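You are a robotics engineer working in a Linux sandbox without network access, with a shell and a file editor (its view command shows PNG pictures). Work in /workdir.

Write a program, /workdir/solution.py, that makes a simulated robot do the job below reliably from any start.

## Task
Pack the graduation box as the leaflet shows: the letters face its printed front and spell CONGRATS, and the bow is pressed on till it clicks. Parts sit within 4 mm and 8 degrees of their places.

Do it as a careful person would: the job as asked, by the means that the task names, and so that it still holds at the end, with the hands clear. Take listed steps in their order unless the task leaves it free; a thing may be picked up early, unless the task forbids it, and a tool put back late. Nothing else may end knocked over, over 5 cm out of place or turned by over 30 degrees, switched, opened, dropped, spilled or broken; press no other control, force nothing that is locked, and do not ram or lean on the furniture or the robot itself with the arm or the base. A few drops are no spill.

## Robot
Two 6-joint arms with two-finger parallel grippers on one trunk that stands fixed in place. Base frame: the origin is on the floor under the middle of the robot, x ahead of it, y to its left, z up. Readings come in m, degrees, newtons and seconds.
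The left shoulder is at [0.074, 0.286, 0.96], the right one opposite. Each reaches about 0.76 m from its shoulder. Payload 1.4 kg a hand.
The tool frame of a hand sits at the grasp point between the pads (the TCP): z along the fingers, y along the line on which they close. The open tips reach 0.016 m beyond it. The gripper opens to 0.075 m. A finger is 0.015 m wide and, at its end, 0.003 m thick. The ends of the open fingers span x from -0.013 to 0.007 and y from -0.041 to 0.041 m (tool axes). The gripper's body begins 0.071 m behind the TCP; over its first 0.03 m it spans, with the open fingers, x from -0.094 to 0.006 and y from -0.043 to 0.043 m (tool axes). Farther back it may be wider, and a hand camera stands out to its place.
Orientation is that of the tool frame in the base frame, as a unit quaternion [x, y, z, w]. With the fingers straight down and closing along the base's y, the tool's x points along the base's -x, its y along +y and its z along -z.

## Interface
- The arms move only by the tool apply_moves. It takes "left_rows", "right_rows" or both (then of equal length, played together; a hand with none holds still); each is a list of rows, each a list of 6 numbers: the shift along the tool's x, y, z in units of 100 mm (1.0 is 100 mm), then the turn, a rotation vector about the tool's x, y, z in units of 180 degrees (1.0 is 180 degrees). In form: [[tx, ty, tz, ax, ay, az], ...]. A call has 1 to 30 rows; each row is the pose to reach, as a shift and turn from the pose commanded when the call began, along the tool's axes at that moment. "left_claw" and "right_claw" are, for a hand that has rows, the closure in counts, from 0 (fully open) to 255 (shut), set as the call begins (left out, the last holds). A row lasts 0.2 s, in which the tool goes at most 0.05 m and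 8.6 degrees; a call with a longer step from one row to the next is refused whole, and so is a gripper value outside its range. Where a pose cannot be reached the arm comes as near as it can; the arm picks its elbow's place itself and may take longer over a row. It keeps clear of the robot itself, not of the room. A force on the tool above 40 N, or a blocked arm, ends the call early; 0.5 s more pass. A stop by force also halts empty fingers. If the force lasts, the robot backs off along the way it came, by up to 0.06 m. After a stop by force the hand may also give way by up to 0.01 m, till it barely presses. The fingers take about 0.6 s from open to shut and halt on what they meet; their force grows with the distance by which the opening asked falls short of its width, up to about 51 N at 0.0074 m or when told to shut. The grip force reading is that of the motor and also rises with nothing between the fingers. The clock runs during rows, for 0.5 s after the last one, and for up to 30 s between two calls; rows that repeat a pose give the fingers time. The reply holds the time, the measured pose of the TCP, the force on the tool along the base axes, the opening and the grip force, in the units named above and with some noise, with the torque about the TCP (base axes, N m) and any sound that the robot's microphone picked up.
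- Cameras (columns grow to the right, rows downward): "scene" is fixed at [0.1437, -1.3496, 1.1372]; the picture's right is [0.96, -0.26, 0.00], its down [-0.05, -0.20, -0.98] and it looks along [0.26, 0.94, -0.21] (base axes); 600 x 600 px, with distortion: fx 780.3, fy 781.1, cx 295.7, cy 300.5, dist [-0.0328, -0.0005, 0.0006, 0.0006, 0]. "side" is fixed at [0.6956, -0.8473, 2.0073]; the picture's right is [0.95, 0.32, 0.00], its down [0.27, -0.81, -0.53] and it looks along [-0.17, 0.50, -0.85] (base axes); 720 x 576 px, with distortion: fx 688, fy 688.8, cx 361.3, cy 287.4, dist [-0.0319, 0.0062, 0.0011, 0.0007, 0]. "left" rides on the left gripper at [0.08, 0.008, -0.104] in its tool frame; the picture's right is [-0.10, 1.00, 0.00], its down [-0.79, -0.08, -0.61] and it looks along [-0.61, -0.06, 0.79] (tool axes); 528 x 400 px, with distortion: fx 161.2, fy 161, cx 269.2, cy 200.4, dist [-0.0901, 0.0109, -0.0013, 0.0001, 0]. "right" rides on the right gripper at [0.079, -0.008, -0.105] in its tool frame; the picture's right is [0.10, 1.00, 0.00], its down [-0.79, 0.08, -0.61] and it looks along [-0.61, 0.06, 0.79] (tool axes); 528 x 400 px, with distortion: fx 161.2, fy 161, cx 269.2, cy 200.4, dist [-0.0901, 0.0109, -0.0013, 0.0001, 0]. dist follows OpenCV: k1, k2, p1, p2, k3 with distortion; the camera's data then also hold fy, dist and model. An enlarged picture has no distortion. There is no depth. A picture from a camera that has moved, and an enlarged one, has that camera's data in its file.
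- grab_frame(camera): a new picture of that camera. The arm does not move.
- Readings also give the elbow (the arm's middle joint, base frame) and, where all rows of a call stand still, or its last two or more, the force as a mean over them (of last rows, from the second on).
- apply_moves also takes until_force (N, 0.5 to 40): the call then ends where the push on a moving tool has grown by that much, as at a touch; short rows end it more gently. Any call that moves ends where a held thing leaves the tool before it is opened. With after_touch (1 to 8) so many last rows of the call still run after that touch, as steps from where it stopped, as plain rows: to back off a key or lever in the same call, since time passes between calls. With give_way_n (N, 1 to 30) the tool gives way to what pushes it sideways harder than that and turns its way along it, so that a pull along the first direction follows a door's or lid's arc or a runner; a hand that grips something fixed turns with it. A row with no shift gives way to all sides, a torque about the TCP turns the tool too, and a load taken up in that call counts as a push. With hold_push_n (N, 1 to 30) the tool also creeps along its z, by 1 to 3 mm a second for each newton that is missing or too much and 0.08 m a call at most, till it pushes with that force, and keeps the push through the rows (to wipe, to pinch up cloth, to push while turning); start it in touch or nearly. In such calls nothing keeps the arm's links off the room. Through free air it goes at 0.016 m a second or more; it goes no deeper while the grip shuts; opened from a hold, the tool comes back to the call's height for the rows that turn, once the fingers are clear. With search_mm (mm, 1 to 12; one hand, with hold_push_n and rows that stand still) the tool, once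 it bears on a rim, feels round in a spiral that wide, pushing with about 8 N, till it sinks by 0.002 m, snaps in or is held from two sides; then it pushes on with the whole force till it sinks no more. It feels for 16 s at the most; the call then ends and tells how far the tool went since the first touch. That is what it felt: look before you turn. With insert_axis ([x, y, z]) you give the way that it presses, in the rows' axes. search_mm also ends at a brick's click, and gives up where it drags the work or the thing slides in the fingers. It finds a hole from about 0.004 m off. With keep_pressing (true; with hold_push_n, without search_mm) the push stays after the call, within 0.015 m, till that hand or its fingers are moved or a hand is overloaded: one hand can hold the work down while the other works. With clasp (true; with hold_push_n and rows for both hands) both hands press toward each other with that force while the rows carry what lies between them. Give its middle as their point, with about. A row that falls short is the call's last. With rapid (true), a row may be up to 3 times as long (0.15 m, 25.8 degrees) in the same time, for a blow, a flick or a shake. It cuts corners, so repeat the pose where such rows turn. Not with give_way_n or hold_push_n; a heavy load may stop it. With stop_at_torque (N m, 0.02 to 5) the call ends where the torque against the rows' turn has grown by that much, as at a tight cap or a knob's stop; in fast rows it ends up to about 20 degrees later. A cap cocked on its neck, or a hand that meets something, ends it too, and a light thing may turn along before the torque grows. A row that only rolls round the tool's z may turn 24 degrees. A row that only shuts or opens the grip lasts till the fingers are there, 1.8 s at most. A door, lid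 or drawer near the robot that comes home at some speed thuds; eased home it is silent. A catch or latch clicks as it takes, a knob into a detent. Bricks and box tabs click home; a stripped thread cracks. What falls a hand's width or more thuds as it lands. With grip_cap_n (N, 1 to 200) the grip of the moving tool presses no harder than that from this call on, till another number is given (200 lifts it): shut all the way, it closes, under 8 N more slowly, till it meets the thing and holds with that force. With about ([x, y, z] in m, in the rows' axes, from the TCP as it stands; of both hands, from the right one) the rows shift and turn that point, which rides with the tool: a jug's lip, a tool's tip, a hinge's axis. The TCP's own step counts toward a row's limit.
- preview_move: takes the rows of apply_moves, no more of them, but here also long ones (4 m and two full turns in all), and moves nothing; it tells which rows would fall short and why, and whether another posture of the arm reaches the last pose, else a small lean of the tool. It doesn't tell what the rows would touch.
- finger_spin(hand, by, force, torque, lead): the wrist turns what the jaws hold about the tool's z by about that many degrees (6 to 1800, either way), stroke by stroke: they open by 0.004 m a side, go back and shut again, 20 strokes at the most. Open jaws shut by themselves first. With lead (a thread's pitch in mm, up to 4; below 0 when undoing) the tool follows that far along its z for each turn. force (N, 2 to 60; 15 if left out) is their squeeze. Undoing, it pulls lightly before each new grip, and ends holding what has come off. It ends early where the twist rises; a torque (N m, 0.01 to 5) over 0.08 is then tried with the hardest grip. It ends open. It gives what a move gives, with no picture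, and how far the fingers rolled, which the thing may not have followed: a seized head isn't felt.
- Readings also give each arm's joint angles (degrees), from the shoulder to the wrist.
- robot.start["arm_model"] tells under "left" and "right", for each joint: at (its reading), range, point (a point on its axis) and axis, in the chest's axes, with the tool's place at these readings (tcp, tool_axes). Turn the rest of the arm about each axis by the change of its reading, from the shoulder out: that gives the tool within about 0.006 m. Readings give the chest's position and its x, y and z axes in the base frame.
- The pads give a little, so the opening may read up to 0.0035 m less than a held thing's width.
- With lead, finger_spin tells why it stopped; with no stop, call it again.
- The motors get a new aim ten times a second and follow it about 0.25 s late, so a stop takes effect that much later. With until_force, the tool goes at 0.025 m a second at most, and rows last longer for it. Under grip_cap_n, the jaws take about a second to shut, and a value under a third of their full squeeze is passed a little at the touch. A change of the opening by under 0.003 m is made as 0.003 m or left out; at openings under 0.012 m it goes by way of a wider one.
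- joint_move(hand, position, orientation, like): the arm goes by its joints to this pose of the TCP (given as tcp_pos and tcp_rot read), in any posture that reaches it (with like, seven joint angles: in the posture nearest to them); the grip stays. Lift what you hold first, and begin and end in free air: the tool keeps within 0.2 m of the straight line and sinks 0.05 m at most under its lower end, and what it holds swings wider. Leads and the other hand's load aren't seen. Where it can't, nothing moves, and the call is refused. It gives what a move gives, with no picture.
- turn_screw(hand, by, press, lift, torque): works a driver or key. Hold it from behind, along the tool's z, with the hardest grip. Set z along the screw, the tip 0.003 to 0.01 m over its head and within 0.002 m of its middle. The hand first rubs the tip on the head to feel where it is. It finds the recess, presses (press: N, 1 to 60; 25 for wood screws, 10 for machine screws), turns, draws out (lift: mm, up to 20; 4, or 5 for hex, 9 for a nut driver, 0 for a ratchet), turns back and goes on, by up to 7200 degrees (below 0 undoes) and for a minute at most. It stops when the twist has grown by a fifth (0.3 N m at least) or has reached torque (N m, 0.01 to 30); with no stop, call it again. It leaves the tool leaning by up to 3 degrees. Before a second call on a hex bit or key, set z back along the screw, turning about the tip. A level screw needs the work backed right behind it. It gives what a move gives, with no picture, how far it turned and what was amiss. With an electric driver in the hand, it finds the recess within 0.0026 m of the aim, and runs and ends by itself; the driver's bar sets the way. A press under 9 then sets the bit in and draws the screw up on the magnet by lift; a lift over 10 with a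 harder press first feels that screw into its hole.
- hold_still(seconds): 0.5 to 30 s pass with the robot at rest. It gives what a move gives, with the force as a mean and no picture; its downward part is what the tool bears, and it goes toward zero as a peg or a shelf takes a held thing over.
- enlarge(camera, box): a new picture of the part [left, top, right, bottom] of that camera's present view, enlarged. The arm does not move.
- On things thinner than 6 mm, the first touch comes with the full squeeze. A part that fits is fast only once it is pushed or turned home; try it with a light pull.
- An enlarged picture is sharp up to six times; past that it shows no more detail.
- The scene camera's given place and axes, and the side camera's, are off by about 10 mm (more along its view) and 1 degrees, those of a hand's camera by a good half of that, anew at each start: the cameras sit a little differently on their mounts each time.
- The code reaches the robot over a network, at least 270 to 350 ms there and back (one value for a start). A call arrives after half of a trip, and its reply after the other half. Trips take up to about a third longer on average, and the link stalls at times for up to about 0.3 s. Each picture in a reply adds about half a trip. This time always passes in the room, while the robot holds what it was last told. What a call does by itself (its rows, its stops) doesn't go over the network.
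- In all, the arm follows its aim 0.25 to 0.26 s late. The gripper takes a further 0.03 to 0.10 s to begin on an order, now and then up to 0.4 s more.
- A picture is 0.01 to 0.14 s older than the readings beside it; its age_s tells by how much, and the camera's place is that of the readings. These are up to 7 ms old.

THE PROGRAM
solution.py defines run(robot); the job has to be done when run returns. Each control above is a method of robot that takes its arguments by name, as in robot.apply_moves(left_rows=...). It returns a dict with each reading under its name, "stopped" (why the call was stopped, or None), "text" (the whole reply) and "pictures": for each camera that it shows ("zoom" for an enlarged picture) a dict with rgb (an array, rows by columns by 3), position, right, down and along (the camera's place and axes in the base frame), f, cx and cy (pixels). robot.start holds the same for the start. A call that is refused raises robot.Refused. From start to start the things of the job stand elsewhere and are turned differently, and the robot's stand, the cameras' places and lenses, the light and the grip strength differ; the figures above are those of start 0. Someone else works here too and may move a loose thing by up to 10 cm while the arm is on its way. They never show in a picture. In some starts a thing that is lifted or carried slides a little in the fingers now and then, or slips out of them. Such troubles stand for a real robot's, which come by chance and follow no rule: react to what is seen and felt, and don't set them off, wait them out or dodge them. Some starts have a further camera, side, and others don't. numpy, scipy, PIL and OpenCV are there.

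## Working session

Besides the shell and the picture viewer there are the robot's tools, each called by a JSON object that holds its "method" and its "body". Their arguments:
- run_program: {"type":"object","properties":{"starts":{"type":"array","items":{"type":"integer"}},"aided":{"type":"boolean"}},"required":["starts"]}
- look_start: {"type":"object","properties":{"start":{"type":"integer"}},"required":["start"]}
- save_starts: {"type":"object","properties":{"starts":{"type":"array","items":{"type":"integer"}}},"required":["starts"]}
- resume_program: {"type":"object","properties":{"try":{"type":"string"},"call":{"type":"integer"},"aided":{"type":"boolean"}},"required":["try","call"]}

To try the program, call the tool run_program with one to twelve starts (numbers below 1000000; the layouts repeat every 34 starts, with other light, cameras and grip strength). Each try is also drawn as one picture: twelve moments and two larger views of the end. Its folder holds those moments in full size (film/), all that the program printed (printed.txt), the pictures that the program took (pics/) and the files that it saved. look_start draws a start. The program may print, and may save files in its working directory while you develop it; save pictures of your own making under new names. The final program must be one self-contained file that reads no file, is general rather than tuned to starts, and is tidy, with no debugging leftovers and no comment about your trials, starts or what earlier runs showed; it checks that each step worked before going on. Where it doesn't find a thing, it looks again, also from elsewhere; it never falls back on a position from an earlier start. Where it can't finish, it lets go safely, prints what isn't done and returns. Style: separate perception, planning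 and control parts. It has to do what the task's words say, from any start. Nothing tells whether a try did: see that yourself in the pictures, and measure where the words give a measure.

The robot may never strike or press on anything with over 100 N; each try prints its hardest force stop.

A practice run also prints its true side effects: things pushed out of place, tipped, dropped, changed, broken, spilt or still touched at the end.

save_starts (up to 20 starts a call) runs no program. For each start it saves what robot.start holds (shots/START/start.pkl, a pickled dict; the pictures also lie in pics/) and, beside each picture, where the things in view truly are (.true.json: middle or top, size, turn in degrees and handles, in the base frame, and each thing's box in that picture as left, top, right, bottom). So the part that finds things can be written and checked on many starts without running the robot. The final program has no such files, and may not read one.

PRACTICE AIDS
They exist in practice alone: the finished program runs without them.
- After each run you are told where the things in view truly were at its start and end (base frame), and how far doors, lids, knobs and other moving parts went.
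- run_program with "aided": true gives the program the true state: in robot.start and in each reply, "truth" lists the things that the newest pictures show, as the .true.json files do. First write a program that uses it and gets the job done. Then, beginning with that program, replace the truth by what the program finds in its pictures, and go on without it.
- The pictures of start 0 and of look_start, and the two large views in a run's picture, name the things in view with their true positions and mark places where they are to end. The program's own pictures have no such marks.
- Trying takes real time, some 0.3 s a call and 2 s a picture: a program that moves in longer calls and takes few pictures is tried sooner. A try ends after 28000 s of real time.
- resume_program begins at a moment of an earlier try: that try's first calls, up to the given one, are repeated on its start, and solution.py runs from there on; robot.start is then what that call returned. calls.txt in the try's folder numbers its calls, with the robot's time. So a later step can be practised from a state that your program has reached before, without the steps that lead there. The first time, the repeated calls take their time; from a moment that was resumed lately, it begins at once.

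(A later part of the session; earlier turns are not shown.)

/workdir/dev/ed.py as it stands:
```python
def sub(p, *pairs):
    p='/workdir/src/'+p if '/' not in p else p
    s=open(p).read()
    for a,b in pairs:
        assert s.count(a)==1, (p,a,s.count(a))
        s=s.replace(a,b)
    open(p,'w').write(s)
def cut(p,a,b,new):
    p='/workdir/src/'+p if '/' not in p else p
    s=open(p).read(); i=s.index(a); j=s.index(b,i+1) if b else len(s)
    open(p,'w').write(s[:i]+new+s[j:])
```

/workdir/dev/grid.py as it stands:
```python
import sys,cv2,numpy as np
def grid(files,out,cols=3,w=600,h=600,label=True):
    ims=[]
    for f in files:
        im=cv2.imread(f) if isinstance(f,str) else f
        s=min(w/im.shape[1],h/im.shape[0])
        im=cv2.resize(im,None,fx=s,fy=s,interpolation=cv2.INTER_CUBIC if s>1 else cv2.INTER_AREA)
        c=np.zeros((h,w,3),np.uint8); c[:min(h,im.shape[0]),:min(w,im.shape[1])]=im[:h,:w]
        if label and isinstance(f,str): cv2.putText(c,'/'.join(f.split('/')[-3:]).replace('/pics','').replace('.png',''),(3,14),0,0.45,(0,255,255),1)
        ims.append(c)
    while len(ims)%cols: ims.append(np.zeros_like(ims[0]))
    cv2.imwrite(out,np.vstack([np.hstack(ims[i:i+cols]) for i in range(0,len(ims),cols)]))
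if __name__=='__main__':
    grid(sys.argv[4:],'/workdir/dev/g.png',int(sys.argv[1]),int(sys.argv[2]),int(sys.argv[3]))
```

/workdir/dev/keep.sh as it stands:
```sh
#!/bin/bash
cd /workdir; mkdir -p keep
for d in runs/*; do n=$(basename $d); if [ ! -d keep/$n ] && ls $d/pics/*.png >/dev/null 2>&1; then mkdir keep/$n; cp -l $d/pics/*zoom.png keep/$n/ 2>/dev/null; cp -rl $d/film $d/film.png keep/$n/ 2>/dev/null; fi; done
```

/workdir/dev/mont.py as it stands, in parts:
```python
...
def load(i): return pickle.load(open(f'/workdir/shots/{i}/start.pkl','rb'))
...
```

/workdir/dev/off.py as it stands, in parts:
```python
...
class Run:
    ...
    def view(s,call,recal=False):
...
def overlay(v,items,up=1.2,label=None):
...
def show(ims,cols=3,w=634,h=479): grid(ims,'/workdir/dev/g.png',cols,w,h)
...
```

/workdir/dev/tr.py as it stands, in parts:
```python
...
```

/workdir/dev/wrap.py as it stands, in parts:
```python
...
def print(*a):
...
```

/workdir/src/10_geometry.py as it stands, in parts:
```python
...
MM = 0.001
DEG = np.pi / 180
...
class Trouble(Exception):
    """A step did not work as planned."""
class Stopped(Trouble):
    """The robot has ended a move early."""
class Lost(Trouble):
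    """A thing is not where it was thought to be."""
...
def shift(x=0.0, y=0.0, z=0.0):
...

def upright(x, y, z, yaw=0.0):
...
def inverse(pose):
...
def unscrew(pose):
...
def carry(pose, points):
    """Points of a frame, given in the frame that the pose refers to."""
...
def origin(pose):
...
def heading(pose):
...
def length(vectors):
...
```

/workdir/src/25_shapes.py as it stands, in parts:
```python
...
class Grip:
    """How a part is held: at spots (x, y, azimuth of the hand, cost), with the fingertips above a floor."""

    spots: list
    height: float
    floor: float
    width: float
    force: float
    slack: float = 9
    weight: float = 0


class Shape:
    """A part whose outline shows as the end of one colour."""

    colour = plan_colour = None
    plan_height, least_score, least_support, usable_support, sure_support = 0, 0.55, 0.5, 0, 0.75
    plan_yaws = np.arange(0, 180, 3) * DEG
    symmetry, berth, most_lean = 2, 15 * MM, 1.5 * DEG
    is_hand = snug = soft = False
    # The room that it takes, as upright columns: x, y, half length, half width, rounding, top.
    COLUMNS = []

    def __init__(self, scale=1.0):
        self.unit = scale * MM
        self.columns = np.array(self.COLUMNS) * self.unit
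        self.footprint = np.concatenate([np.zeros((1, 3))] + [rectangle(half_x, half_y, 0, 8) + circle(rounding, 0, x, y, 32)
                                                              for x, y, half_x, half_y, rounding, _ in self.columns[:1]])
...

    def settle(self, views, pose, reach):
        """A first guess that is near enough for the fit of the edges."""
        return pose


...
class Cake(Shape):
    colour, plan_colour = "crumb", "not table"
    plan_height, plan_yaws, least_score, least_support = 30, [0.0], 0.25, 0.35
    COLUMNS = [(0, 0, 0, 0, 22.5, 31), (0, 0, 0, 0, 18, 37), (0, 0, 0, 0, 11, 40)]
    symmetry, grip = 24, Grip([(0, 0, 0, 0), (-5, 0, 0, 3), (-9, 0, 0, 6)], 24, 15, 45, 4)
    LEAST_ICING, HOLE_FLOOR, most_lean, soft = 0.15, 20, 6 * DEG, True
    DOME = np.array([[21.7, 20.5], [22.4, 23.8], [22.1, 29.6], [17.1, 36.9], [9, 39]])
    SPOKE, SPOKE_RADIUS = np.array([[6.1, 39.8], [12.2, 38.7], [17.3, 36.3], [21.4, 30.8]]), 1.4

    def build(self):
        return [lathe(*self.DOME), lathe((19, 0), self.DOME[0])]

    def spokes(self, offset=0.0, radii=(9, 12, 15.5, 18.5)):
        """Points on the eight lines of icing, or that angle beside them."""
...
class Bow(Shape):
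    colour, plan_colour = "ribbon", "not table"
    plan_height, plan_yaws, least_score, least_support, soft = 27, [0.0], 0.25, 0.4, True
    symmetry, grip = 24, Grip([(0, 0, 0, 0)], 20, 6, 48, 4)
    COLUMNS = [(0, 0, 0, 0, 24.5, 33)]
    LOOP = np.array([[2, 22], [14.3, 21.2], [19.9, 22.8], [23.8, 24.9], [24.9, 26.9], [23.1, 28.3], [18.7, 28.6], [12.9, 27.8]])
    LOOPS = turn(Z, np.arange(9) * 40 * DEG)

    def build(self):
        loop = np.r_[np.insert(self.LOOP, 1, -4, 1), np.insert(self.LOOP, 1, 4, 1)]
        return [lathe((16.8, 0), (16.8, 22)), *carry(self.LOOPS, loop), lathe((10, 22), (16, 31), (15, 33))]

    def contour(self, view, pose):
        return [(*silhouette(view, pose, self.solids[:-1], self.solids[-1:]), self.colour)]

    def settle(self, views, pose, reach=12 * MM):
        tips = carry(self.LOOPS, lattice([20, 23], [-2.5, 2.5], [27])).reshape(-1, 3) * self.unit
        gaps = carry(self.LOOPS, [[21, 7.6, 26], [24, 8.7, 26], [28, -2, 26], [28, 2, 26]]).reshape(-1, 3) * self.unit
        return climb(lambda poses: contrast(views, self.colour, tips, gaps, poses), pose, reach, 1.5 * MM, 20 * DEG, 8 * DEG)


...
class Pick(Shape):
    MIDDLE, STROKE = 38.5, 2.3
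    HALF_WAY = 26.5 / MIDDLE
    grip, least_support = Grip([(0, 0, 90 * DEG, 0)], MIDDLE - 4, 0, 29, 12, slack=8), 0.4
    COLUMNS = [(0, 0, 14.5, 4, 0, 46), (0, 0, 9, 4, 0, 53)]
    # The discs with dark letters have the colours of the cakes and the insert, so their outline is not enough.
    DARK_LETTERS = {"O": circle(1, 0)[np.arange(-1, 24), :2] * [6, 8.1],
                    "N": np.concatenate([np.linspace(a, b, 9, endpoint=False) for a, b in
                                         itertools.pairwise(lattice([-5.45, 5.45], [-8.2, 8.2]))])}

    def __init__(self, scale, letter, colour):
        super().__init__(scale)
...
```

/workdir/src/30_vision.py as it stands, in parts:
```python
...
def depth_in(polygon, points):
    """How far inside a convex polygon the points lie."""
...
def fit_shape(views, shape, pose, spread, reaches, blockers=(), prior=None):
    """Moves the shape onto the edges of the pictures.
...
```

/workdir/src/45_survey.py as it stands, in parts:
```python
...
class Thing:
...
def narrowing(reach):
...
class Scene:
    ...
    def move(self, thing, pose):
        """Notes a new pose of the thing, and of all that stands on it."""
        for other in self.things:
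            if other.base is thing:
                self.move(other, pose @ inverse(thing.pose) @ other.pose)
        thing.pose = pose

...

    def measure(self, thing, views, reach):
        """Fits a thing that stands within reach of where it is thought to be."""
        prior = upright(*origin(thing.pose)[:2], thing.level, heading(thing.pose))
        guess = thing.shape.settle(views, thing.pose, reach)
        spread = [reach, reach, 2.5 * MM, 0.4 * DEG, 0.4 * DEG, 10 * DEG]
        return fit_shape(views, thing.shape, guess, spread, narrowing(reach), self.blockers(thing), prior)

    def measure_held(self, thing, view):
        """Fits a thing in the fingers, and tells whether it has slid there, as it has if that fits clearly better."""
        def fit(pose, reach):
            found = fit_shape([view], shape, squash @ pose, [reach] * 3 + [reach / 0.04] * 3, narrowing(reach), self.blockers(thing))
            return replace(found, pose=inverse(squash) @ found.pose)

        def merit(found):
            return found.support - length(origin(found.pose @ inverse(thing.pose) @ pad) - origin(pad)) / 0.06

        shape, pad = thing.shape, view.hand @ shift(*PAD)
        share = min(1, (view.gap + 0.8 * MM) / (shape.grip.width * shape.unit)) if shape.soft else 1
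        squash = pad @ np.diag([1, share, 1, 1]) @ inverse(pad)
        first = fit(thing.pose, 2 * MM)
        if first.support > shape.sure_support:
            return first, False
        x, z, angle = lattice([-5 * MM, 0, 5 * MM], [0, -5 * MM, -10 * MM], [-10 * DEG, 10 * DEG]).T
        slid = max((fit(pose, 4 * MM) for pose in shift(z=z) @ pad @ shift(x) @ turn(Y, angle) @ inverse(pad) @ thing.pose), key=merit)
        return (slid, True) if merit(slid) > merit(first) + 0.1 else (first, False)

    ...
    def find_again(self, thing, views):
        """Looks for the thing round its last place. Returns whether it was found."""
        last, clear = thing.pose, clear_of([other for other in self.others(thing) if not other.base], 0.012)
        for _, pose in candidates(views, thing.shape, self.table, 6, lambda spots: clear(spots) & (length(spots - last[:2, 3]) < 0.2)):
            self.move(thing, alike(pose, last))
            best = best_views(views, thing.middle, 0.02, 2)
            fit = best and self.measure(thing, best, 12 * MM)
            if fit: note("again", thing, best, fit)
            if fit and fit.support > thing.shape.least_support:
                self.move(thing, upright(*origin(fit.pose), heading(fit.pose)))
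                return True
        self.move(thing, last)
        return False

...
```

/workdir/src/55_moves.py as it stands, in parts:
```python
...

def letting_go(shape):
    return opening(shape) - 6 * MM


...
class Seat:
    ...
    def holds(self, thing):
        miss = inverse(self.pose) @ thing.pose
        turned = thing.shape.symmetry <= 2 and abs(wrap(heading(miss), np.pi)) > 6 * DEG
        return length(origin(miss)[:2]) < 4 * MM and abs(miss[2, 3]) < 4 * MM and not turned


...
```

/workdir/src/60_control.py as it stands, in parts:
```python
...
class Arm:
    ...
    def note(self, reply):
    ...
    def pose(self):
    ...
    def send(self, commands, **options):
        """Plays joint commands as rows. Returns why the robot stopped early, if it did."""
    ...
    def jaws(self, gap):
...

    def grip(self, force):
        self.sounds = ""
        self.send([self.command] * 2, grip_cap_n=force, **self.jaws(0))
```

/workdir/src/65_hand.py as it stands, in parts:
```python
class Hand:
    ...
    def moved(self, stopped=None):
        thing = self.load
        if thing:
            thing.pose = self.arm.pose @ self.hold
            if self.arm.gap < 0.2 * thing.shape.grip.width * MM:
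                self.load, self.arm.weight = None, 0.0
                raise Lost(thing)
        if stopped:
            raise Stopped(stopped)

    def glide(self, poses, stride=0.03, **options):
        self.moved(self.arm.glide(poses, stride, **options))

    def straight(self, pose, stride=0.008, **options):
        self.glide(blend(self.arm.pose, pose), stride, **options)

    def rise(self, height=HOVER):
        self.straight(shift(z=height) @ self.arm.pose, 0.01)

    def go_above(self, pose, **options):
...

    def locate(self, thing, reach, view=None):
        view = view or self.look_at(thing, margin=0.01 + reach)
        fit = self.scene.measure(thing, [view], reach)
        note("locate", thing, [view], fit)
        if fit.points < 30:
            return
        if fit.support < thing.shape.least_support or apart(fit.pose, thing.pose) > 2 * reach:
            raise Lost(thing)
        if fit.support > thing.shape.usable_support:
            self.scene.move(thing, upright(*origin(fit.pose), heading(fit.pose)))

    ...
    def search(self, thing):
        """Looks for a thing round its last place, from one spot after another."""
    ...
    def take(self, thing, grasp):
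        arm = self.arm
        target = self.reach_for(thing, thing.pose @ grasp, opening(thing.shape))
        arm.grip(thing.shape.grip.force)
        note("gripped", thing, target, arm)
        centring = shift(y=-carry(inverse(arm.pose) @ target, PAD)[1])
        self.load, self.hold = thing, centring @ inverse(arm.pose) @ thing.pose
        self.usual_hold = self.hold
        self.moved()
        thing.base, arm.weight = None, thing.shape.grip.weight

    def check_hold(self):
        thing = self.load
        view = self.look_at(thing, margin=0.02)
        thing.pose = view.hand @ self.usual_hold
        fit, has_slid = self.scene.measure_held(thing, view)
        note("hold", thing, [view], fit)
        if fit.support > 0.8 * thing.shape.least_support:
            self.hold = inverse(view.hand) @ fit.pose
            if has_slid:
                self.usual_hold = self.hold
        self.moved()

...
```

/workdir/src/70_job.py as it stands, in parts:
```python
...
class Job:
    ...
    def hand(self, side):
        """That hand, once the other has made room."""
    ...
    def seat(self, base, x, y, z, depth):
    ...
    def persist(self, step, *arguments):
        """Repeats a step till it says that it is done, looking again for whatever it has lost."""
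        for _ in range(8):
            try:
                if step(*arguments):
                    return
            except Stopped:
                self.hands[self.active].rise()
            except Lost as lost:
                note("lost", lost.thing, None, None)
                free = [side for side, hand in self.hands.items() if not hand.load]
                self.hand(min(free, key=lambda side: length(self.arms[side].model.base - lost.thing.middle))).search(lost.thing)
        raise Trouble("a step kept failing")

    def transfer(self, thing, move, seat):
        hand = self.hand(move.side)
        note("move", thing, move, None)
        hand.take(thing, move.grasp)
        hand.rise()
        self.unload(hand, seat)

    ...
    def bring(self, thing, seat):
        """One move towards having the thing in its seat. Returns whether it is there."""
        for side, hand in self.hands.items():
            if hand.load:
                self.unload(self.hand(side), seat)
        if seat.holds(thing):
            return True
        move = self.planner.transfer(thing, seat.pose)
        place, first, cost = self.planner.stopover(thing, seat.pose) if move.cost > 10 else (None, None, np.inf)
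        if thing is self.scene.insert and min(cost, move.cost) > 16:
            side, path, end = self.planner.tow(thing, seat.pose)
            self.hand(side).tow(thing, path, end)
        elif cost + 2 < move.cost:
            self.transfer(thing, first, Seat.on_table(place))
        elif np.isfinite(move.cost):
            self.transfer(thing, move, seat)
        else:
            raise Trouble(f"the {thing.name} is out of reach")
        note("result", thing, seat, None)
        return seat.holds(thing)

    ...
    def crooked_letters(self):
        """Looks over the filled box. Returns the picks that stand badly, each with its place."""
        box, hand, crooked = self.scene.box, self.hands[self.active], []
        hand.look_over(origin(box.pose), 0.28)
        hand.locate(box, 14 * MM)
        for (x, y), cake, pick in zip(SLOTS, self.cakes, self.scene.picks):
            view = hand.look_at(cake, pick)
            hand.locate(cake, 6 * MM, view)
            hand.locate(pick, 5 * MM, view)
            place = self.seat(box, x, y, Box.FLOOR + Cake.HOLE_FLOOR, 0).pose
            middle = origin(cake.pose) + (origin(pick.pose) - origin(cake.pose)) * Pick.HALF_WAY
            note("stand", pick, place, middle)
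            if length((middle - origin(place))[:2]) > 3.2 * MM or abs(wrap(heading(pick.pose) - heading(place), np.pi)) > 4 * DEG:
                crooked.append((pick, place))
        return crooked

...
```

```bash
cd /workdir/dev; cat > t65.py <<'E'
from off import *
R=Run(38,0); ims=[]
N=[n for n in R.notes if n['kind']=='locate']
for lo,hi in ((546,554),(610,618)):
    ns=[n for n in N if lo<=n['calls'][0]<=hi]; b=ns[0]; B=b['fit'].pose; u=b['shape'].unit; TB=inverse(upright(*b['truth']['centre'],b['truth']['yaw']*DEG))
    print(b['name'],b['fit'].support,origin(B),unscrew(upright(0,0,0,-heading(B))@B)[3:]/DEG, carry(inverse(B),origin(R.view(lo).pose)))
    for n in ns[1:13]:
        v=R.view(n['calls'][0]); pk='pick' in n['name']; bl=[Thing('',s,p) for s,p in n['blockers']]; out=[]
        for BB,sz in ((upright(*origin(B),heading(B)),2.5),(upright(*origin(B),heading(B)),.05),(B,.05)):
            p=inverse(BB)@n['fit'].pose; p=BB@upright(*origin(p)[:2],(23.7 if pk else 3.7)*u,heading(p))
            f=fit_shape([v],n['shape'],p,[.005,.005,sz*MM,.4*DEG*sz/2.5,.4*DEG*sz/2.5,.17],narrowing(.003),bl)
            out+=[(carry(inverse(BB),origin(f.pose))-carry(TB,n['truth']['centre']))[:2]/MM,round(f.support,2)]
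        np.set_printoptions(precision=1); print(n['name'][:6],*out,'dz %.1f'%((n['fit'].pose[2,3]-B[2,3])/u-(23.7 if pk else 3.7)))
        if lo==546 and len(ims)<4: ims.append(overlay(v,[(n['shape'],f.pose)],.9))
show(ims,4,475,360)
E
python3 t65.py
```

```text
box 0.8921568627450981 [ 0.523 -0.015  0.739] [-0.022 -0.04   0.   ] [ 0.085 -0.152  0.282]
chocol [-0.   0.8] 0.56 [-0.2  1. ] 0.56 [-0.2  1.1] 0.56 dz -0.3
pick C [-2.5  2.3] 0.93 [-0.9  0.3] 0.86 [-0.9  0.4] 0.84 dz -2.3
lemon  [-0.5  1.3] 0.6 [-0.1  0.6] 0.6 [-0.   0.6] 0.61 dz -1.1
pick O [-2.   2.5] 0.86 [-0.  -1.2] 0.77 [ 0.  -1.2] 0.77 dz -3.8
red ve [-0.3  1.2] 0.66 [-0.1  0.3] 0.64 [-0.   0.3] 0.63 dz -1.4
pick N [-1.2  2.1] 0.84 [-0.3 -1.2] 0.69 [-0.3 -1.2] 0.69 dz -4.0
lemon  [0.2 0.7] 0.63 [ 0.1 -0. ] 0.63 [ 0.2 -0.1] 0.63 dz -1.0
pick G [ 0.  -0.5] 1.0 [ 0.  -0.1] 1.0 [ 0.1 -0.2] 1.0 dz 0.3
lemon  [-0.2  0.6] 0.61 [-0.4  0.6] 0.62 [-0.4  0.6] 0.63 dz -0.0
pick R [-1.4  1.6] 0.73 [ 0.4 -0.1] 0.62 [ 0.4 -0.1] 0.62 dz -2.9
red ve [-0.2  0.5] 0.65 [-0.2  0.5] 0.64 [-0.2  0.4] 0.64 dz 0.0
pick A [-1.8  0.7] 0.72 [-0.7 -0.9] 0.6 [-0.6 -1. ] 0.6 dz -2.3
box 0.8691099476439791 [ 0.5 -0.   0.7] [-0. -0.  0.] [-0.1 -0.1  0.3]
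chocol [0.7 0.9] 0.68 [0.6 0.1] 0.68 [0.6 0.1] 0.68 dz -1.3
pick C [0.7 1.3] 0.99 [ 0.5 -0.5] 0.94 [ 0.5 -0.5] 0.94 dz -1.9
lemon  [1.3 1.2] 0.63 [1.2 0.7] 0.62 [1.2 0.7] 0.61 dz -1.0
pick O [1.5 1.8] 0.88 [ 0.8 -0. ] 0.82 [ 0.8 -0.1] 0.82 dz -1.8
red ve [1.5 1.5] 0.63 [0.9 0.5] 0.64 [0.9 0.5] 0.64 dz -1.3
pick N [2.5 2. ] 0.77 [ 0.5 -1. ] 0.65 [ 0.5 -1. ] 0.64 dz -3.5
lemon  [0.5 0.3] 0.66 [0.5 0.4] 0.68 [0.5 0.4] 0.67 dz -0.0
pick G [1.5 0.4] 0.93 [1.4 0.3] 0.93 [1.4 0.2] 0.93 dz -0.3
lemon  [0.4 1.1] 0.61 [0.4 0.9] 0.6 [0.5 0.9] 0.6 dz -0.3
pick R [0.7 1.5] 0.96 [0.5 0.3] 0.95 [0.6 0.3] 0.95 dz -1.8
red ve [0.6 0.7] 0.64 [0.6 0.6] 0.64 [0.6 0.5] 0.64 dz -0.2
pick A [1.2 0.4] 0.68 [ 0.5 -1. ] 0.55 [ 0.5 -1.1] 0.52 dz -2.1
```

View /workdir/dev/g.png

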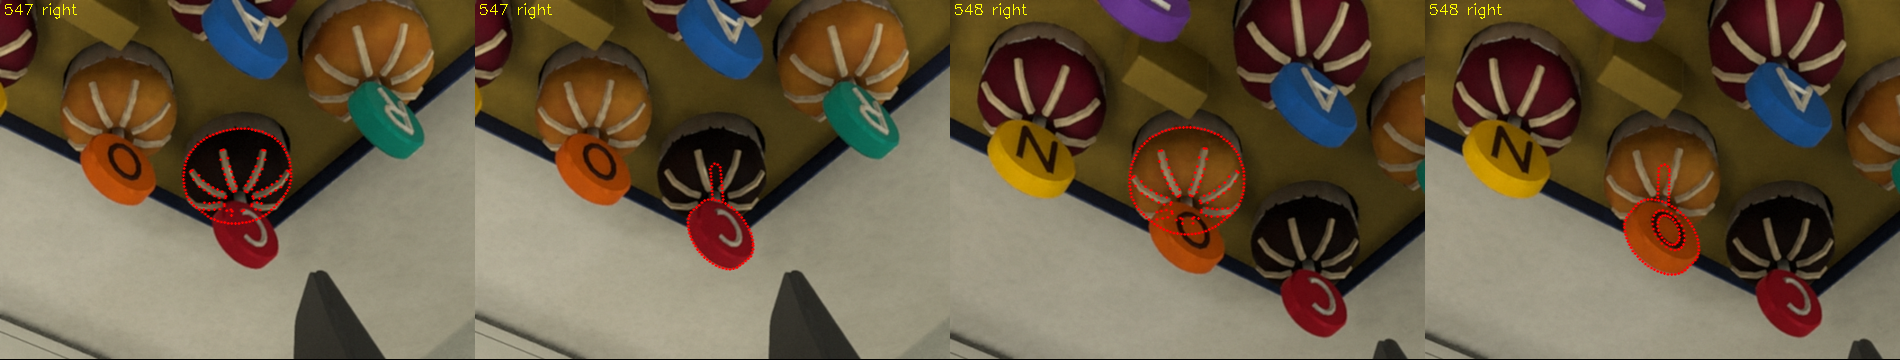

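```bash
cd /workdir/dev; python3 - <<'E'
from ed import *
sub('25_shapes.py',("    symmetry, berth, most_lean = 2, 15 * MM, 1.5 * DEG\n","    symmetry, berth, most_lean, wobble, pivot = 2, 15 * MM, 1.5 * DEG, 0.4 * DEG, 0\n"),
("    is_hand = snug = soft = False","    is_hand = snug = False"),
("    weight: float = 0\n","    weight: float = 0\n    squash: float = 0\n"),
("24, 15, 45, 4)","24, 15, 44.8, 4, squash=6.3)"),("LEAST_ICING, HOLE_FLOOR, most_lean, soft = 0.15, 20, 6 * DEG, True","LEAST_ICING, HOLE_FLOOR, most_lean = 0.15, 20, 6 * DEG"),
("least_support, soft = 27, [0.0], 0.25, 0.4, True","least_support = 27, [0.0], 0.25, 0.4"),("20, 6, 48, 4)","20, 6, 48, 4, squash=7.5)"),
("    HALF_WAY = 26.5 / MIDDLE\n","    HALF_WAY, wobble, pivot = 26.5 / MIDDLE, 3 * DEG, MIDDLE\n"),
('''    def settle(self, views, pose, reach):
        """A first''','''    def levelled(self, pose):
        """The upright pose that leaves the pivot where it is."""
        height = self.pivot * self.unit
        return upright(*carry(pose, [0, 0, height]), heading(pose)) @ shift(z=-height)

    def settle(self, views, pose, reach):
        """A first'''))
sub('45_survey.py',("if shape.soft else 1","if shape.grip.squash else 1"),
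("def measure(self, thing, views, reach):","def measure(self, thing, views, reach, rise=2.5 * MM):"),
("[reach, reach, 2.5 * MM, 0.4 * DEG, 0.4 * DEG, 10 * DEG]","[reach, reach, rise, thing.shape.wobble, thing.shape.wobble, 10 * DEG]"),
("            if other.base is thing:\n","            if other.base is thing:\n                other.level += pose[2, 3] - thing.pose[2, 3]\n"),
("        last, clear = thing.pose, clear_of","        thing.level, thing.base = self.table, None\n        last, clear = thing.pose, clear_of"),
("(length(spots - last[:2, 3]) < 0.2)","(depth_in(self.outline, spots) > 0)"),
("self.move(thing, upright(*origin(fit.pose), heading(fit.pose)))","self.move(thing, thing.shape.levelled(fit.pose))"))
sub('55_moves.py',('''def letting_go(''','''def closure(shape):
    """Soft parts are squashed by a set amount only, since the capped force overshoots at times."""
    return shape.grip.width * shape.unit - shape.grip.squash * MM if shape.grip.squash else 0


def letting_go('''),("length(origin(miss)[:2]) < 4 * MM and","length(origin(miss)[:2]) < 4.5 * MM + thing.shape.wobble * thing.shape.pivot * MM and"))
sub('60_control.py',("def grip(self, force):","def grip(self, force, gap):"),("        self.send([self.command] * 2, grip_cap_n=force, **self.jaws(0))","        self.send([self.command] * 2, grip_cap_n=force, **self.jaws(gap))\n        if gap:\n            self.send([self.command] * 4)"))
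sub('65_hand.py',("arm.grip(thing.shape.grip.force)","arm.grip(thing.shape.grip.force, closure(thing.shape))"),
('''            if self.arm.gap < 0.2 * thing.shape.grip.width * MM:
                self.load, self.arm.weight = None, 0.0
                raise Lost(thing)
        if stopped:
            raise Stopped(stopped)
''','''            if self.arm.gap < 0.2 * thing.shape.grip.width * MM:
                self.lose_load()
        if stopped:
            raise Stopped(stopped)

    def lose_load(self):
        thing, self.load, self.arm.weight = self.load, None, 0.0
        raise Lost(thing)

    def recover(self):
        """Gets clear after a stop and makes sure of the load."""
        self.rise(0.015)
        if self.load:
            self.check_hold()
'''),("def locate(self, thing, reach, view=None):","def locate(self, thing, reach, view=None, **limits):"),("measure(thing, [view], reach)","measure(thing, [view], reach, **limits)"),
("self.scene.move(thing, upright(*origin(fit.pose), heading(fit.pose)))","self.scene.move(thing, thing.shape.levelled(fit.pose))"),
('''        if fit.support > 0.8 * thing''','''        if fit.support < 0.55 and self.arm.reply[self.arm.side + "_gripper_force"] < 1:
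            self.lose_load()
        if fit.support > 0.8 * thing'''),
('''                return True
            self.rise(0.02)''','''                if thing.base and not seat.holds(thing):
                    self.locate(thing.base, 8 * MM)
                    self.locate(thing, 7 * MM)
                return True
            self.rise(0.02)'''))
sub('70_job.py',("hand.locate(cake, 6 * MM, view)","hand.locate(cake, 6 * MM, view, rise=0.1 * MM)"),("hand.locate(pick, 5 * MM, view)","hand.locate(pick, 5 * MM, view, rise=0.1 * MM)"))
cut('70_job.py','''        for _ in range(8):
            try:''','''    def transfer(''','''        troubles = []
        for _ in range(10):
            try:
                while troubles:
                    self.mend(troubles.pop())
                if step(*arguments):
                    return
            except (Lost, Stopped) as trouble:
                troubles.append(trouble)
        raise Trouble("a step kept failing")

    def mend(self, trouble):
        if isinstance(trouble, Stopped):
            self.hands[self.active].recover()
        else:
            note("lost", trouble.thing, None, None)
            free = [side for side, hand in self.hands.items() if not hand.load]
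            self.hand(min(free, key=lambda side: length(self.arms[side].model.base - trouble.thing.middle))).search(trouble.thing)

''')
E
cd ..; ./build.sh x7
```

```text
(no output)
```

{"method": "run_program", "body": {"starts": [1,4,5,6,7,8,9,15], "aided": true}}

```text
start 1: the program ran to its end; ended at 1021 s after 557 calls; force stops 0; side effects: none; picture: runs/043_start1/film.png
truly, at the start (base frame, m): graduation gift box middle [0.504, 0.026, 0.749], turned -91.0 degrees; card insert middle [0.62, -0.343, 0.754], turned 89.0 degrees; chocolate bite cake middle [0.414, 0.3, 0.756], turned 139.0 degrees; lemon bite cake middle [0.31, 0.128, 0.756], turned 105.0 degrees; red velvet bite cake middle [0.638, 0.05, 0.756], turned -74.0 degrees; lemon bite cake middle [0.523, 0.227, 0.756], turned -130.0 degrees; lemon bite cake middle [0.41, 0.559, 0.756], turned -138.0 degrees; red velvet bite cake middle [0.481, 0.482, 0.756], turned -82.0 degrees; lemon bite cake middle [0.489, 0.403, 0.756], turned -3.0 degrees; chocolate bite cake middle [0.325, 0.206, 0.756], turned 102.0 degrees; red letter pick middle [0.448, -0.302, 0.768], turned -92.0 degrees; orange letter pick middle [0.499, -0.354, 0.768], turned -92.0 degrees; yellow letter pick middle [0.451, -0.201, 0.768], turned -92.0 degrees; green letter pick middle [0.502, -0.253, 0.768], turned -92.0 degrees; teal letter pick middle [0.447, -0.352, 0.768], turned -92.0 degrees; blue letter pick middle [0.503, -0.202, 0.768], turned -92.0 degrees
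truly, at the end (base frame, m): graduation gift box middle [0.498, 0.003, 0.749], turned -77.0 degrees; card insert middle [0.497, 0.003, 0.758], turned 103.0 degrees; chocolate bite cake middle [0.507, 0.097, 0.76], turned 129.0 degrees; lemon bite cake middle [0.551, -0.076, 0.76], turned 53.0 degrees; red velvet bite cake middle [0.458, 0.026, 0.76], turned -42.0 degrees; lemon bite cake middle [0.471, -0.033, 0.76], turned -129.0 degrees; lemon bite cake middle [0.522, 0.04, 0.76], turned 114.0 degrees; red velvet bite cake middle [0.536, -0.019, 0.76], turned -145.0 degrees; lemon bite cake middle [0.444, 0.084, 0.76], turned -54.0 degrees; chocolate bite cake middle [0.485, -0.091, 0.76], turned 96.0 degrees; red letter pick middle [0.534, 0.086, 0.765], turned -36.0 degrees; orange letter pick middle [0.513, -0.357, 0.768], turned -86.0 degrees; yellow letter pick middle [0.451, -0.209, 0.768], turned -86.0 degrees; green letter pick middle [0.507, -0.256, 0.768], turned -86.0 degrees; teal letter pick middle [0.46, -0.36, 0.768], turned -86.0 degrees; blue letter pick middle [0.506, -0.208, 0.768], turned -86.0 degrees
[103] lost insert; [110] lost insert; [123] the held thing left th; [124] lost insert; [299] the held thing left th; [370] the held thing left th; [392] lost lemon cake; [405] the held thing left th; [431] the held thing left th; [488] the held thing left th; [551] lost pick C; CRASH IndexError('too many indices for array: array is 0-dimensional, but 1 were indexed')

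start 4: the program ran to its end; ended at 1445 s after 859 calls; force stops 0; side effects: none; picture: runs/043_start4/film.png
truly, at the start (base frame, m): graduation gift box middle [0.499, -0.105, 0.747], turned -97.0 degrees; card insert middle [0.615, -0.511, 0.752], turned 60.0 degrees; chocolate bite cake middle [0.381, -0.01, 0.754], turned 136.0 degrees; lemon bite cake middle [0.604, 0.076, 0.754], turned -151.0 degrees; red velvet bite cake middle [0.63, -0.075, 0.754], turned 56.0 degrees; lemon bite cake middle [0.468, 0.123, 0.754], turned -46.0 degrees; lemon bite cake middle [0.425, 0.206, 0.754], turned -71.0 degrees; red velvet bite cake middle [0.379, 0.083, 0.754], turned -178.0 degrees; lemon bite cake middle [0.415, 0.281, 0.754], turned 154.0 degrees; chocolate bite cake middle [0.478, 0.383, 0.754], turned -43.0 degrees; red letter pick middle [0.313, -0.36, 0.766], turned -101.0 degrees; orange letter pick middle [0.354, -0.419, 0.766], turned -101.0 degrees; yellow letter pick middle [0.332, -0.263, 0.766], turned -101.0 degrees; green letter pick middle [0.373, -0.322, 0.766], turned -101.0 degrees; teal letter pick middle [0.303, -0.409, 0.766], turned -101.0 degrees; blue letter pick middle [0.382, -0.273, 0.766], turned -101.0 degrees
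truly, at the end (base frame, m): graduation gift box middle [0.499, -0.105, 0.747], turned -97.0 degrees; card insert middle [0.499, -0.105, 0.755], turned 83.0 degrees; chocolate bite cake middle [0.54, -0.022, 0.758], turned 138.0 degrees; lemon bite cake middle [0.464, -0.13, 0.758], turned -166.0 degrees; red velvet bite cake middle [0.471, -0.071, 0.758], turned 50.0 degrees; lemon bite cake middle [0.534, -0.079, 0.758], turned -73.0 degrees; lemon bite cake middle [0.519, -0.198, 0.758], turned -73.0 degrees; red velvet bite cake middle [0.526, -0.139, 0.758], turned 120.0 degrees; lemon bite cake middle [0.476, -0.012, 0.758], turned 122.0 degrees; chocolate bite cake middle [0.457, -0.189, 0.758], turned -118.0 degrees; red letter pick middle [0.542, -0.023, 0.784], turned -96.0 degrees; orange letter pick middle [0.532, -0.079, 0.784], turned -97.0 degrees; yellow letter pick middle [0.526, -0.139, 0.784], turned -97.0 degrees; green letter pick middle [0.52, -0.198, 0.784], turned -97.0 degrees; teal letter pick middle [0.475, -0.013, 0.784], turned -97.0 degrees; blue letter pick middle [0.47, -0.071, 0.784], turned -97.0 degrees
[127] the held thing left th; [168] the held thing left th; [199] the held thing left th; [225] the held thing left th; [252] the held thing left th; [286] the held thing left th; [340] the held thing left th; [369] the held thing left th; [812] the held thing left th; [853] snap'];

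start 5: the program ran to its end; ended at 535 s after 250 calls; force stops 0; side effects: none; picture: runs/043_start5/film.png
truly, at the start (base frame, m): graduation gift box middle [0.631, 0.033, 0.746], turned -80.0 degrees; card insert middle [0.727, -0.306, 0.751], turned 148.0 degrees; chocolate bite cake middle [0.518, 0.574, 0.754], turned 174.0 degrees; lemon bite cake middle [0.535, 0.501, 0.754], turned -172.0 degrees; red velvet bite cake middle [0.456, 0.189, 0.754], turned -104.0 degrees; lemon bite cake middle [0.572, 0.288, 0.754], turned 79.0 degrees; lemon bite cake middle [0.477, 0.371, 0.754], turned 154.0 degrees; red velvet bite cake middle [0.642, 0.275, 0.754], turned -83.0 degrees; lemon bite cake middle [0.483, 0.274, 0.754], turned -76.0 degrees; chocolate bite cake middle [0.74, 0.236, 0.754], turned -148.0 degrees; red letter pick middle [0.476, -0.249, 0.766], turned -95.0 degrees; orange letter pick middle [0.525, -0.305, 0.766], turned -95.0 degrees; yellow letter pick middle [0.485, -0.149, 0.766], turned -95.0 degrees; green letter pick middle [0.533, -0.203, 0.766], turned -95.0 degrees; teal letter pick middle [0.471, -0.3, 0.766], turned -95.0 degrees; blue letter pick middle [0.537, -0.152, 0.766], turned -95.0 degrees
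truly, at the end (base frame, m): graduation gift box middle [0.551, 0.065, 0.746], turned -61.0 degrees; card insert middle [0.728, -0.306, 0.751], turned 148.0 degrees; chocolate bite cake middle [0.518, 0.574, 0.754], turned 174.0 degrees; lemon bite cake middle [0.535, 0.501, 0.754], turned -172.0 degrees; red velvet bite cake middle [0.479, 0.447, 0.754], turned -66.0 degrees; lemon bite cake middle [0.572, 0.288, 0.754], turned 79.0 degrees; lemon bite cake middle [0.477, 0.371, 0.754], turned 154.0 degrees; red velvet bite cake middle [0.642, 0.275, 0.754], turned -83.0 degrees; lemon bite cake middle [0.483, 0.274, 0.754], turned -76.0 degrees; chocolate bite cake middle [0.74, 0.236, 0.754], turned -148.0 degrees; red letter pick middle [0.476, -0.249, 0.766], turned -95.0 degrees; orange letter pick middle [0.525, -0.305, 0.766], turned -95.0 degrees; yellow letter pick middle [0.485, -0.149, 0.766], turned -95.0 degrees; green letter pick middle [0.533, -0.203, 0.766], turned -95.0 degrees; teal letter pick middle [0.471, -0.3, 0.766], turned -95.0 degrees; blue letter pick middle [0.537, -0.152, 0.766], turned -95.0 degrees
[94] the held thing left th; [117] the held thing left th; [139] lost box; [167] lost insert; [178] lost insert; [189] lost insert; [200] lost insert; [211] lost insert; [222] lost insert; [229] lost insert; [236] lost insert; [243] lost insert; TROUBLE a step kept failing

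start 6: the program ran to its end; ended at 693 s after 363 calls; force stops 0; side effects: grad cake is still touched; picture: runs/043_start6/film.png
truly, at the start (base frame, m): graduation gift box middle [0.589, -0.055, 0.751], turned -111.0 degrees; card insert middle [0.619, -0.407, 0.756], turned 10.0 degrees; chocolate bite cake middle [0.595, 0.168, 0.758], turned -70.0 degrees; lemon bite cake middle [0.505, 0.316, 0.758], turned -97.0 degrees; red velvet bite cake middle [0.432, 0.402, 0.758], turned 172.0 degrees; lemon bite cake middle [0.407, 0.097, 0.758], turned 121.0 degrees; lemon bite cake middle [0.515, 0.196, 0.758], turned 86.0 degrees; red velvet bite cake middle [0.441, 0.512, 0.758], turned 126.0 degrees; lemon bite cake middle [0.417, -0.106, 0.758], turned 69.0 degrees; chocolate bite cake middle [0.421, 0.298, 0.758], turned 58.0 degrees; red letter pick middle [0.346, -0.34, 0.77], turned -91.0 degrees; orange letter pick middle [0.395, -0.389, 0.77], turned -91.0 degrees; yellow letter pick middle [0.347, -0.243, 0.77], turned -91.0 degrees; green letter pick middle [0.396, -0.292, 0.77], turned -91.0 degrees; teal letter pick middle [0.345, -0.388, 0.77], turned -91.0 degrees; blue letter pick middle [0.397, -0.244, 0.77], turned -91.0 degrees
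truly, at the end (base frame, m): graduation gift box middle [0.455, -0.019, 0.751], turned -81.0 degrees; card insert middle [0.454, -0.018, 0.76], turned 99.0 degrees; chocolate bite cake middle [0.595, 0.168, 0.758], turned -70.0 degrees; lemon bite cake middle [0.505, 0.316, 0.758], turned -97.0 degrees; red velvet bite cake middle [0.305, 0.477, 0.973], turned -170.0 degrees; lemon bite cake middle [0.395, 0.212, 0.758], turned 143.0 degrees; lemon bite cake middle [0.515, 0.196, 0.758], turned 86.0 degrees; red velvet bite cake middle [0.441, 0.512, 0.758], turned 126.0 degrees; lemon bite cake middle [0.481, 0.017, 0.762], turned 94.0 degrees; chocolate bite cake middle [0.47, 0.072, 0.762], turned 19.0 degrees; red letter pick middle [0.346, -0.34, 0.77], turned -91.0 degrees; orange letter pick middle [0.395, -0.389, 0.77], turned -91.0 degrees; yellow letter pick middle [0.347, -0.243, 0.77], turned -91.0 degrees; green letter pick middle [0.396, -0.292, 0.77], turned -91.0 degrees; teal letter pick middle [0.345, -0.388, 0.77], turned -91.0 degrees; blue letter pick middle [0.397, -0.244, 0.77], turned -91.0 degrees
[94] the held thing left th; [262] the held thing left th; [337] the held thing left th; [347] lost box; TROUBLE the box was not found again

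start 7: the program ran to its end; ended at 297 s after 135 calls; force stops 0; side effects: none; picture: runs/043_start7/film.png
truly, at the start (base frame, m): graduation gift box middle [0.636, -0.09, 0.744], turned 93.0 degrees; card insert middle [0.586, -0.448, 0.749], turned 79.0 degrees; chocolate bite cake middle [0.469, 0.032, 0.751], turned -59.0 degrees; lemon bite cake middle [0.398, 0.441, 0.751], turned -97.0 degrees; red velvet bite cake middle [0.371, 0.184, 0.751], turned -73.0 degrees; lemon bite cake middle [0.465, 0.123, 0.751], turned -55.0 degrees; lemon bite cake middle [0.372, -0.002, 0.751], turned 12.0 degrees; red velvet bite cake middle [0.37, 0.338, 0.751], turned 83.0 degrees; lemon bite cake middle [0.443, 0.245, 0.751], turned -69.0 degrees; chocolate bite cake middle [0.442, 0.354, 0.751], turned -180.0 degrees; red letter pick middle [0.396, -0.321, 0.763], turned -87.0 degrees; orange letter pick middle [0.45, -0.368, 0.763], turned -87.0 degrees; yellow letter pick middle [0.39, -0.222, 0.763], turned -87.0 degrees; green letter pick middle [0.445, -0.269, 0.763], turned -87.0 degrees; teal letter pick middle [0.398, -0.371, 0.763], turned -87.0 degrees; blue letter pick middle [0.442, -0.219, 0.763], turned -87.0 degrees
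truly, at the end (base frame, m): graduation gift box middle [0.636, -0.09, 0.744], turned 93.0 degrees; card insert middle [0.586, -0.448, 0.749], turned 79.0 degrees; chocolate bite cake middle [0.402, 0.511, 0.751], turned 7.0 degrees; lemon bite cake middle [0.398, 0.441, 0.751], turned -97.0 degrees; red velvet bite cake middle [0.371, 0.184, 0.751], turned -73.0 degrees; lemon bite cake middle [0.465, 0.123, 0.751], turned -55.0 degrees; lemon bite cake middle [0.372, -0.002, 0.751], turned 12.0 degrees; red velvet bite cake middle [0.37, 0.338, 0.751], turned 83.0 degrees; lemon bite cake middle [0.443, 0.245, 0.751], turned -69.0 degrees; chocolate bite cake middle [0.442, 0.354, 0.751], turned -180.0 degrees; red letter pick middle [0.395, -0.322, 0.763], turned -86.0 degrees; orange letter pick middle [0.45, -0.368, 0.763], turned -86.0 degrees; yellow letter pick middle [0.387, -0.225, 0.763], turned -73.0 degrees; green letter pick middle [0.444, -0.269, 0.763], turned -86.0 degrees; teal letter pick middle [0.398, -0.372, 0.763], turned -87.0 degrees; blue letter pick middle [0.441, -0.219, 0.763], turned -86.0 degrees
[93] the held thing left th; [124] lost lemon cake; TROUBLE the lemon cake was not found again

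start 8: the program ran to its end; ended at 507 s after 253 calls; force stops 0; side effects: none; picture: runs/043_start8/film.png
truly, at the start (base frame, m): graduation gift box middle [0.585, -0.077, 0.754], turned -97.0 degrees; card insert middle [0.67, -0.402, 0.758], turned 97.0 degrees; chocolate bite cake middle [0.44, 0.011, 0.761], turned -55.0 degrees; lemon bite cake middle [0.348, 0.346, 0.761], turned -133.0 degrees; red velvet bite cake middle [0.468, 0.341, 0.761], turned 91.0 degrees; lemon bite cake middle [0.353, 0.033, 0.761], turned -147.0 degrees; lemon bite cake middle [0.412, 0.263, 0.761], turned -1.0 degrees; red velvet bite cake middle [0.511, 0.453, 0.761], turned -20.0 degrees; lemon bite cake middle [0.402, 0.114, 0.761], turned -101.0 degrees; chocolate bite cake middle [0.36, 0.192, 0.761], turned 31.0 degrees; red letter pick middle [0.39, -0.377, 0.772], turned -102.0 degrees; orange letter pick middle [0.429, -0.435, 0.772], turned -102.0 degrees; yellow letter pick middle [0.411, -0.281, 0.772], turned -102.0 degrees; green letter pick middle [0.45, -0.339, 0.772], turned -102.0 degrees; teal letter pick middle [0.379, -0.425, 0.772], turned -102.0 degrees; blue letter pick middle [0.46, -0.292, 0.772], turned -102.0 degrees
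truly, at the end (base frame, m): graduation gift box middle [0.422, -0.064, 0.754], turned -86.0 degrees; card insert middle [0.414, -0.064, 0.767], turned 94.0 degrees; chocolate bite cake middle [0.397, 0.389, 0.761], turned -8.0 degrees; lemon bite cake middle [0.348, 0.346, 0.761], turned -133.0 degrees; red velvet bite cake middle [0.468, 0.341, 0.761], turned 91.0 degrees; lemon bite cake middle [0.37, 0.479, 0.761], turned -83.0 degrees; lemon bite cake middle [0.412, 0.263, 0.761], turned -1.0 degrees; red velvet bite cake middle [0.511, 0.453, 0.761], turned -20.0 degrees; lemon bite cake middle [0.402, 0.114, 0.761], turned -101.0 degrees; chocolate bite cake middle [0.36, 0.192, 0.761], turned 31.0 degrees; red letter pick middle [0.39, -0.377, 0.772], turned -102.0 degrees; orange letter pick middle [0.429, -0.435, 0.772], turned -102.0 degrees; yellow letter pick middle [0.411, -0.281, 0.772], turned -102.0 degrees; green letter pick middle [0.45, -0.339, 0.772], turned -102.0 degrees; teal letter pick middle [0.379, -0.425, 0.772], turned -102.0 degrees; blue letter pick middle [0.46, -0.292, 0.772], turned -102.0 degrees
[93] the held thing left th; [117] the held thing left th; [147] lost bow; [242] lost insert; TROUBLE the insert was not found again

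start 9: the program ran to its end; ended at 1273 s after 619 calls; force stops 0; side effects: none; picture: runs/043_start9/film.png
truly, at the start (base frame, m): graduation gift box middle [0.588, 0.105, 0.744], turned -88.0 degrees; card insert middle [0.752, -0.272, 0.749], turned -59.0 degrees; chocolate bite cake middle [0.511, 0.412, 0.751], turned -68.0 degrees; lemon bite cake middle [0.485, 0.504, 0.751], turned 177.0 degrees; red velvet bite cake middle [0.736, 0.09, 0.751], turned -50.0 degrees; lemon bite cake middle [0.471, 0.572, 0.751], turned 12.0 degrees; lemon bite cake middle [0.396, 0.487, 0.751], turned 121.0 degrees; red velvet bite cake middle [0.626, 0.309, 0.751], turned -30.0 degrees; lemon bite cake middle [0.477, 0.306, 0.751], turned -171.0 degrees; chocolate bite cake middle [0.406, 0.28, 0.751], turned -22.0 degrees; red letter pick middle [0.452, -0.206, 0.763], turned -107.0 degrees; orange letter pick middle [0.488, -0.271, 0.763], turned -107.0 degrees; yellow letter pick middle [0.481, -0.108, 0.763], turned -107.0 degrees; green letter pick middle [0.518, -0.172, 0.763], turned -107.0 degrees; teal letter pick middle [0.437, -0.256, 0.763], turned -107.0 degrees; blue letter pick middle [0.532, -0.123, 0.763], turned -107.0 degrees
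truly, at the end (base frame, m): graduation gift box middle [0.556, 0.127, 0.744], turned -53.0 degrees; card insert middle [0.549, 0.121, 0.758], turned -53.0 degrees; chocolate bite cake middle [0.511, 0.412, 0.751], turned -68.0 degrees; lemon bite cake middle [0.485, 0.504, 0.751], turned 177.0 degrees; red velvet bite cake middle [0.736, 0.09, 0.751], turned -50.0 degrees; lemon bite cake middle [0.471, 0.572, 0.751], turned 12.0 degrees; lemon bite cake middle [0.396, 0.487, 0.751], turned 121.0 degrees; red velvet bite cake middle [0.626, 0.309, 0.751], turned -30.0 degrees; lemon bite cake middle [0.477, 0.306, 0.751], turned -171.0 degrees; chocolate bite cake middle [0.406, 0.28, 0.751], turned -22.0 degrees; red letter pick middle [0.444, -0.203, 0.763], turned -107.0 degrees; orange letter pick middle [0.48, -0.268, 0.763], turned -107.0 degrees; yellow letter pick middle [0.474, -0.104, 0.763], turned -107.0 degrees; green letter pick middle [0.51, -0.169, 0.763], turned -107.0 degrees; teal letter pick middle [0.429, -0.252, 0.763], turned -107.0 degrees; blue letter pick middle [0.525, -0.12, 0.763], turned -107.0 degrees
[95] the held thing left th; [293] lost box; [320] lost box; [491] the held thing left th; [491] lost insert; [502] lost insert; [540] lost box; [605] lost insert; TROUBLE the insert was not found again

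start 15: the program ran to its end; ended at 613 s after 289 calls; force stops 0; side effects: none; picture: runs/043_start15/film.png
truly, at the start (base frame, m): graduation gift box middle [0.586, 0.038, 0.746], turned -88.0 degrees; card insert middle [0.778, -0.282, 0.751], turned -6.0 degrees; chocolate bite cake middle [0.388, 0.257, 0.753], turned -68.0 degrees; lemon bite cake middle [0.447, 0.129, 0.753], turned -11.0 degrees; red velvet bite cake middle [0.365, 0.447, 0.753], turned -167.0 degrees; lemon bite cake middle [0.469, 0.244, 0.753], turned -55.0 degrees; lemon bite cake middle [0.397, 0.351, 0.753], turned -156.0 degrees; red velvet bite cake middle [0.471, 0.402, 0.753], turned 146.0 degrees; lemon bite cake middle [0.718, 0.11, 0.753], turned 128.0 degrees; chocolate bite cake middle [0.422, 0.035, 0.753], turned -172.0 degrees; red letter pick middle [0.475, -0.329, 0.765], turned -103.0 degrees; orange letter pick middle [0.514, -0.388, 0.765], turned -103.0 degrees; yellow letter pick middle [0.497, -0.233, 0.765], turned -103.0 degrees; green letter pick middle [0.536, -0.293, 0.765], turned -103.0 degrees; teal letter pick middle [0.464, -0.377, 0.765], turned -103.0 degrees; blue letter pick middle [0.547, -0.245, 0.765], turned -103.0 degrees
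truly, at the end (base frame, m): graduation gift box middle [0.485, -0.031, 0.746], turned -78.0 degrees; card insert middle [0.777, -0.282, 0.751], turned -6.0 degrees; chocolate bite cake middle [0.388, 0.257, 0.753], turned -68.0 degrees; lemon bite cake middle [0.43, 0.181, 0.753], turned -7.0 degrees; red velvet bite cake middle [0.365, 0.447, 0.753], turned -167.0 degrees; lemon bite cake middle [0.469, 0.244, 0.753], turned -55.0 degrees; lemon bite cake middle [0.397, 0.351, 0.753], turned -156.0 degrees; red velvet bite cake middle [0.471, 0.402, 0.753], turned 146.0 degrees; lemon bite cake middle [0.718, 0.11, 0.753], turned 128.0 degrees; chocolate bite cake middle [0.397, 0.507, 0.753], turned -113.0 degrees; red letter pick middle [0.475, -0.329, 0.765], turned -103.0 degrees; orange letter pick middle [0.514, -0.388, 0.765], turned -103.0 degrees; yellow letter pick middle [0.497, -0.233, 0.765], turned -103.0 degrees; green letter pick middle [0.536, -0.293, 0.765], turned -103.0 degrees; teal letter pick middle [0.464, -0.377, 0.765], turned -103.0 degrees; blue letter pick middle [0.547, -0.245, 0.765], turned -103.0 degrees
[137] lost bow; [150] the held thing left th; [190] lost insert; [201] lost insert; [212] lost insert; [223] lost insert; [234] lost insert; [245] lost insert; [256] lost insert; [267] lost insert; [278] lost insert; TROUBLE a step kept failing
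```

```bash
cd /workdir/dev && python3 chk.py 43
```

```text
start1 calls 557 moves 15 fails ['356'] False s 0.978 ins 1.1/0 cake 3.2/0 pick 444.3/40 BAD red le 34.7/40/85,orange 397.4/9/7,yellow 209.4/9/4
start4 calls 859 moves 23 fails ['327'] True s 0.960 ins 0.2/0 cake 2.3/0 pick 2.9/1
start5 calls 250 moves 13 fails [] False s 0.986 ins 411.1/29 cake 413.6/0 pick 429.0/34 BAD card i 411.1/29/0,chocol 413.6/0/0,flavour
start6 calls 363 moves 7 fails [] False s 0.935 ins 1.5/0 cake 477.8/0 pick 454.5/10 BAD chocol 156.0/0/0,flavour,lemon  246.9/0/0
start7 calls 135 moves 1 fails [] False s 0.964 ins 361.5/13 cake 550.2/0 pick 337.6/13 BAD card i 361.5/13/0,flavour,chocol 550.2/0/0
start8 calls 253 moves 6 fails [] False s 0.950 ins 9.5/0 cake 457.9/0 pick 446.7/15 BAD card i 9.5/0/5,chocol 366.8/0/0,lemon  326.7/0/0
start9 calls 619 moves 6 fails ['140', '242'] False s 0.996 ins 10.5/0 cake 355.8/0 pick 448.2/54 BAD card i 10.5/0/5,chocol 192.0/0/0,flavour
start15 calls 289 moves 4 fails [] False s 0.950 ins 385.1/72 cake 456.9/0 pick 426.5/24 BAD card i 385.1/72/0,flavour,chocol 214.2/0/0
```

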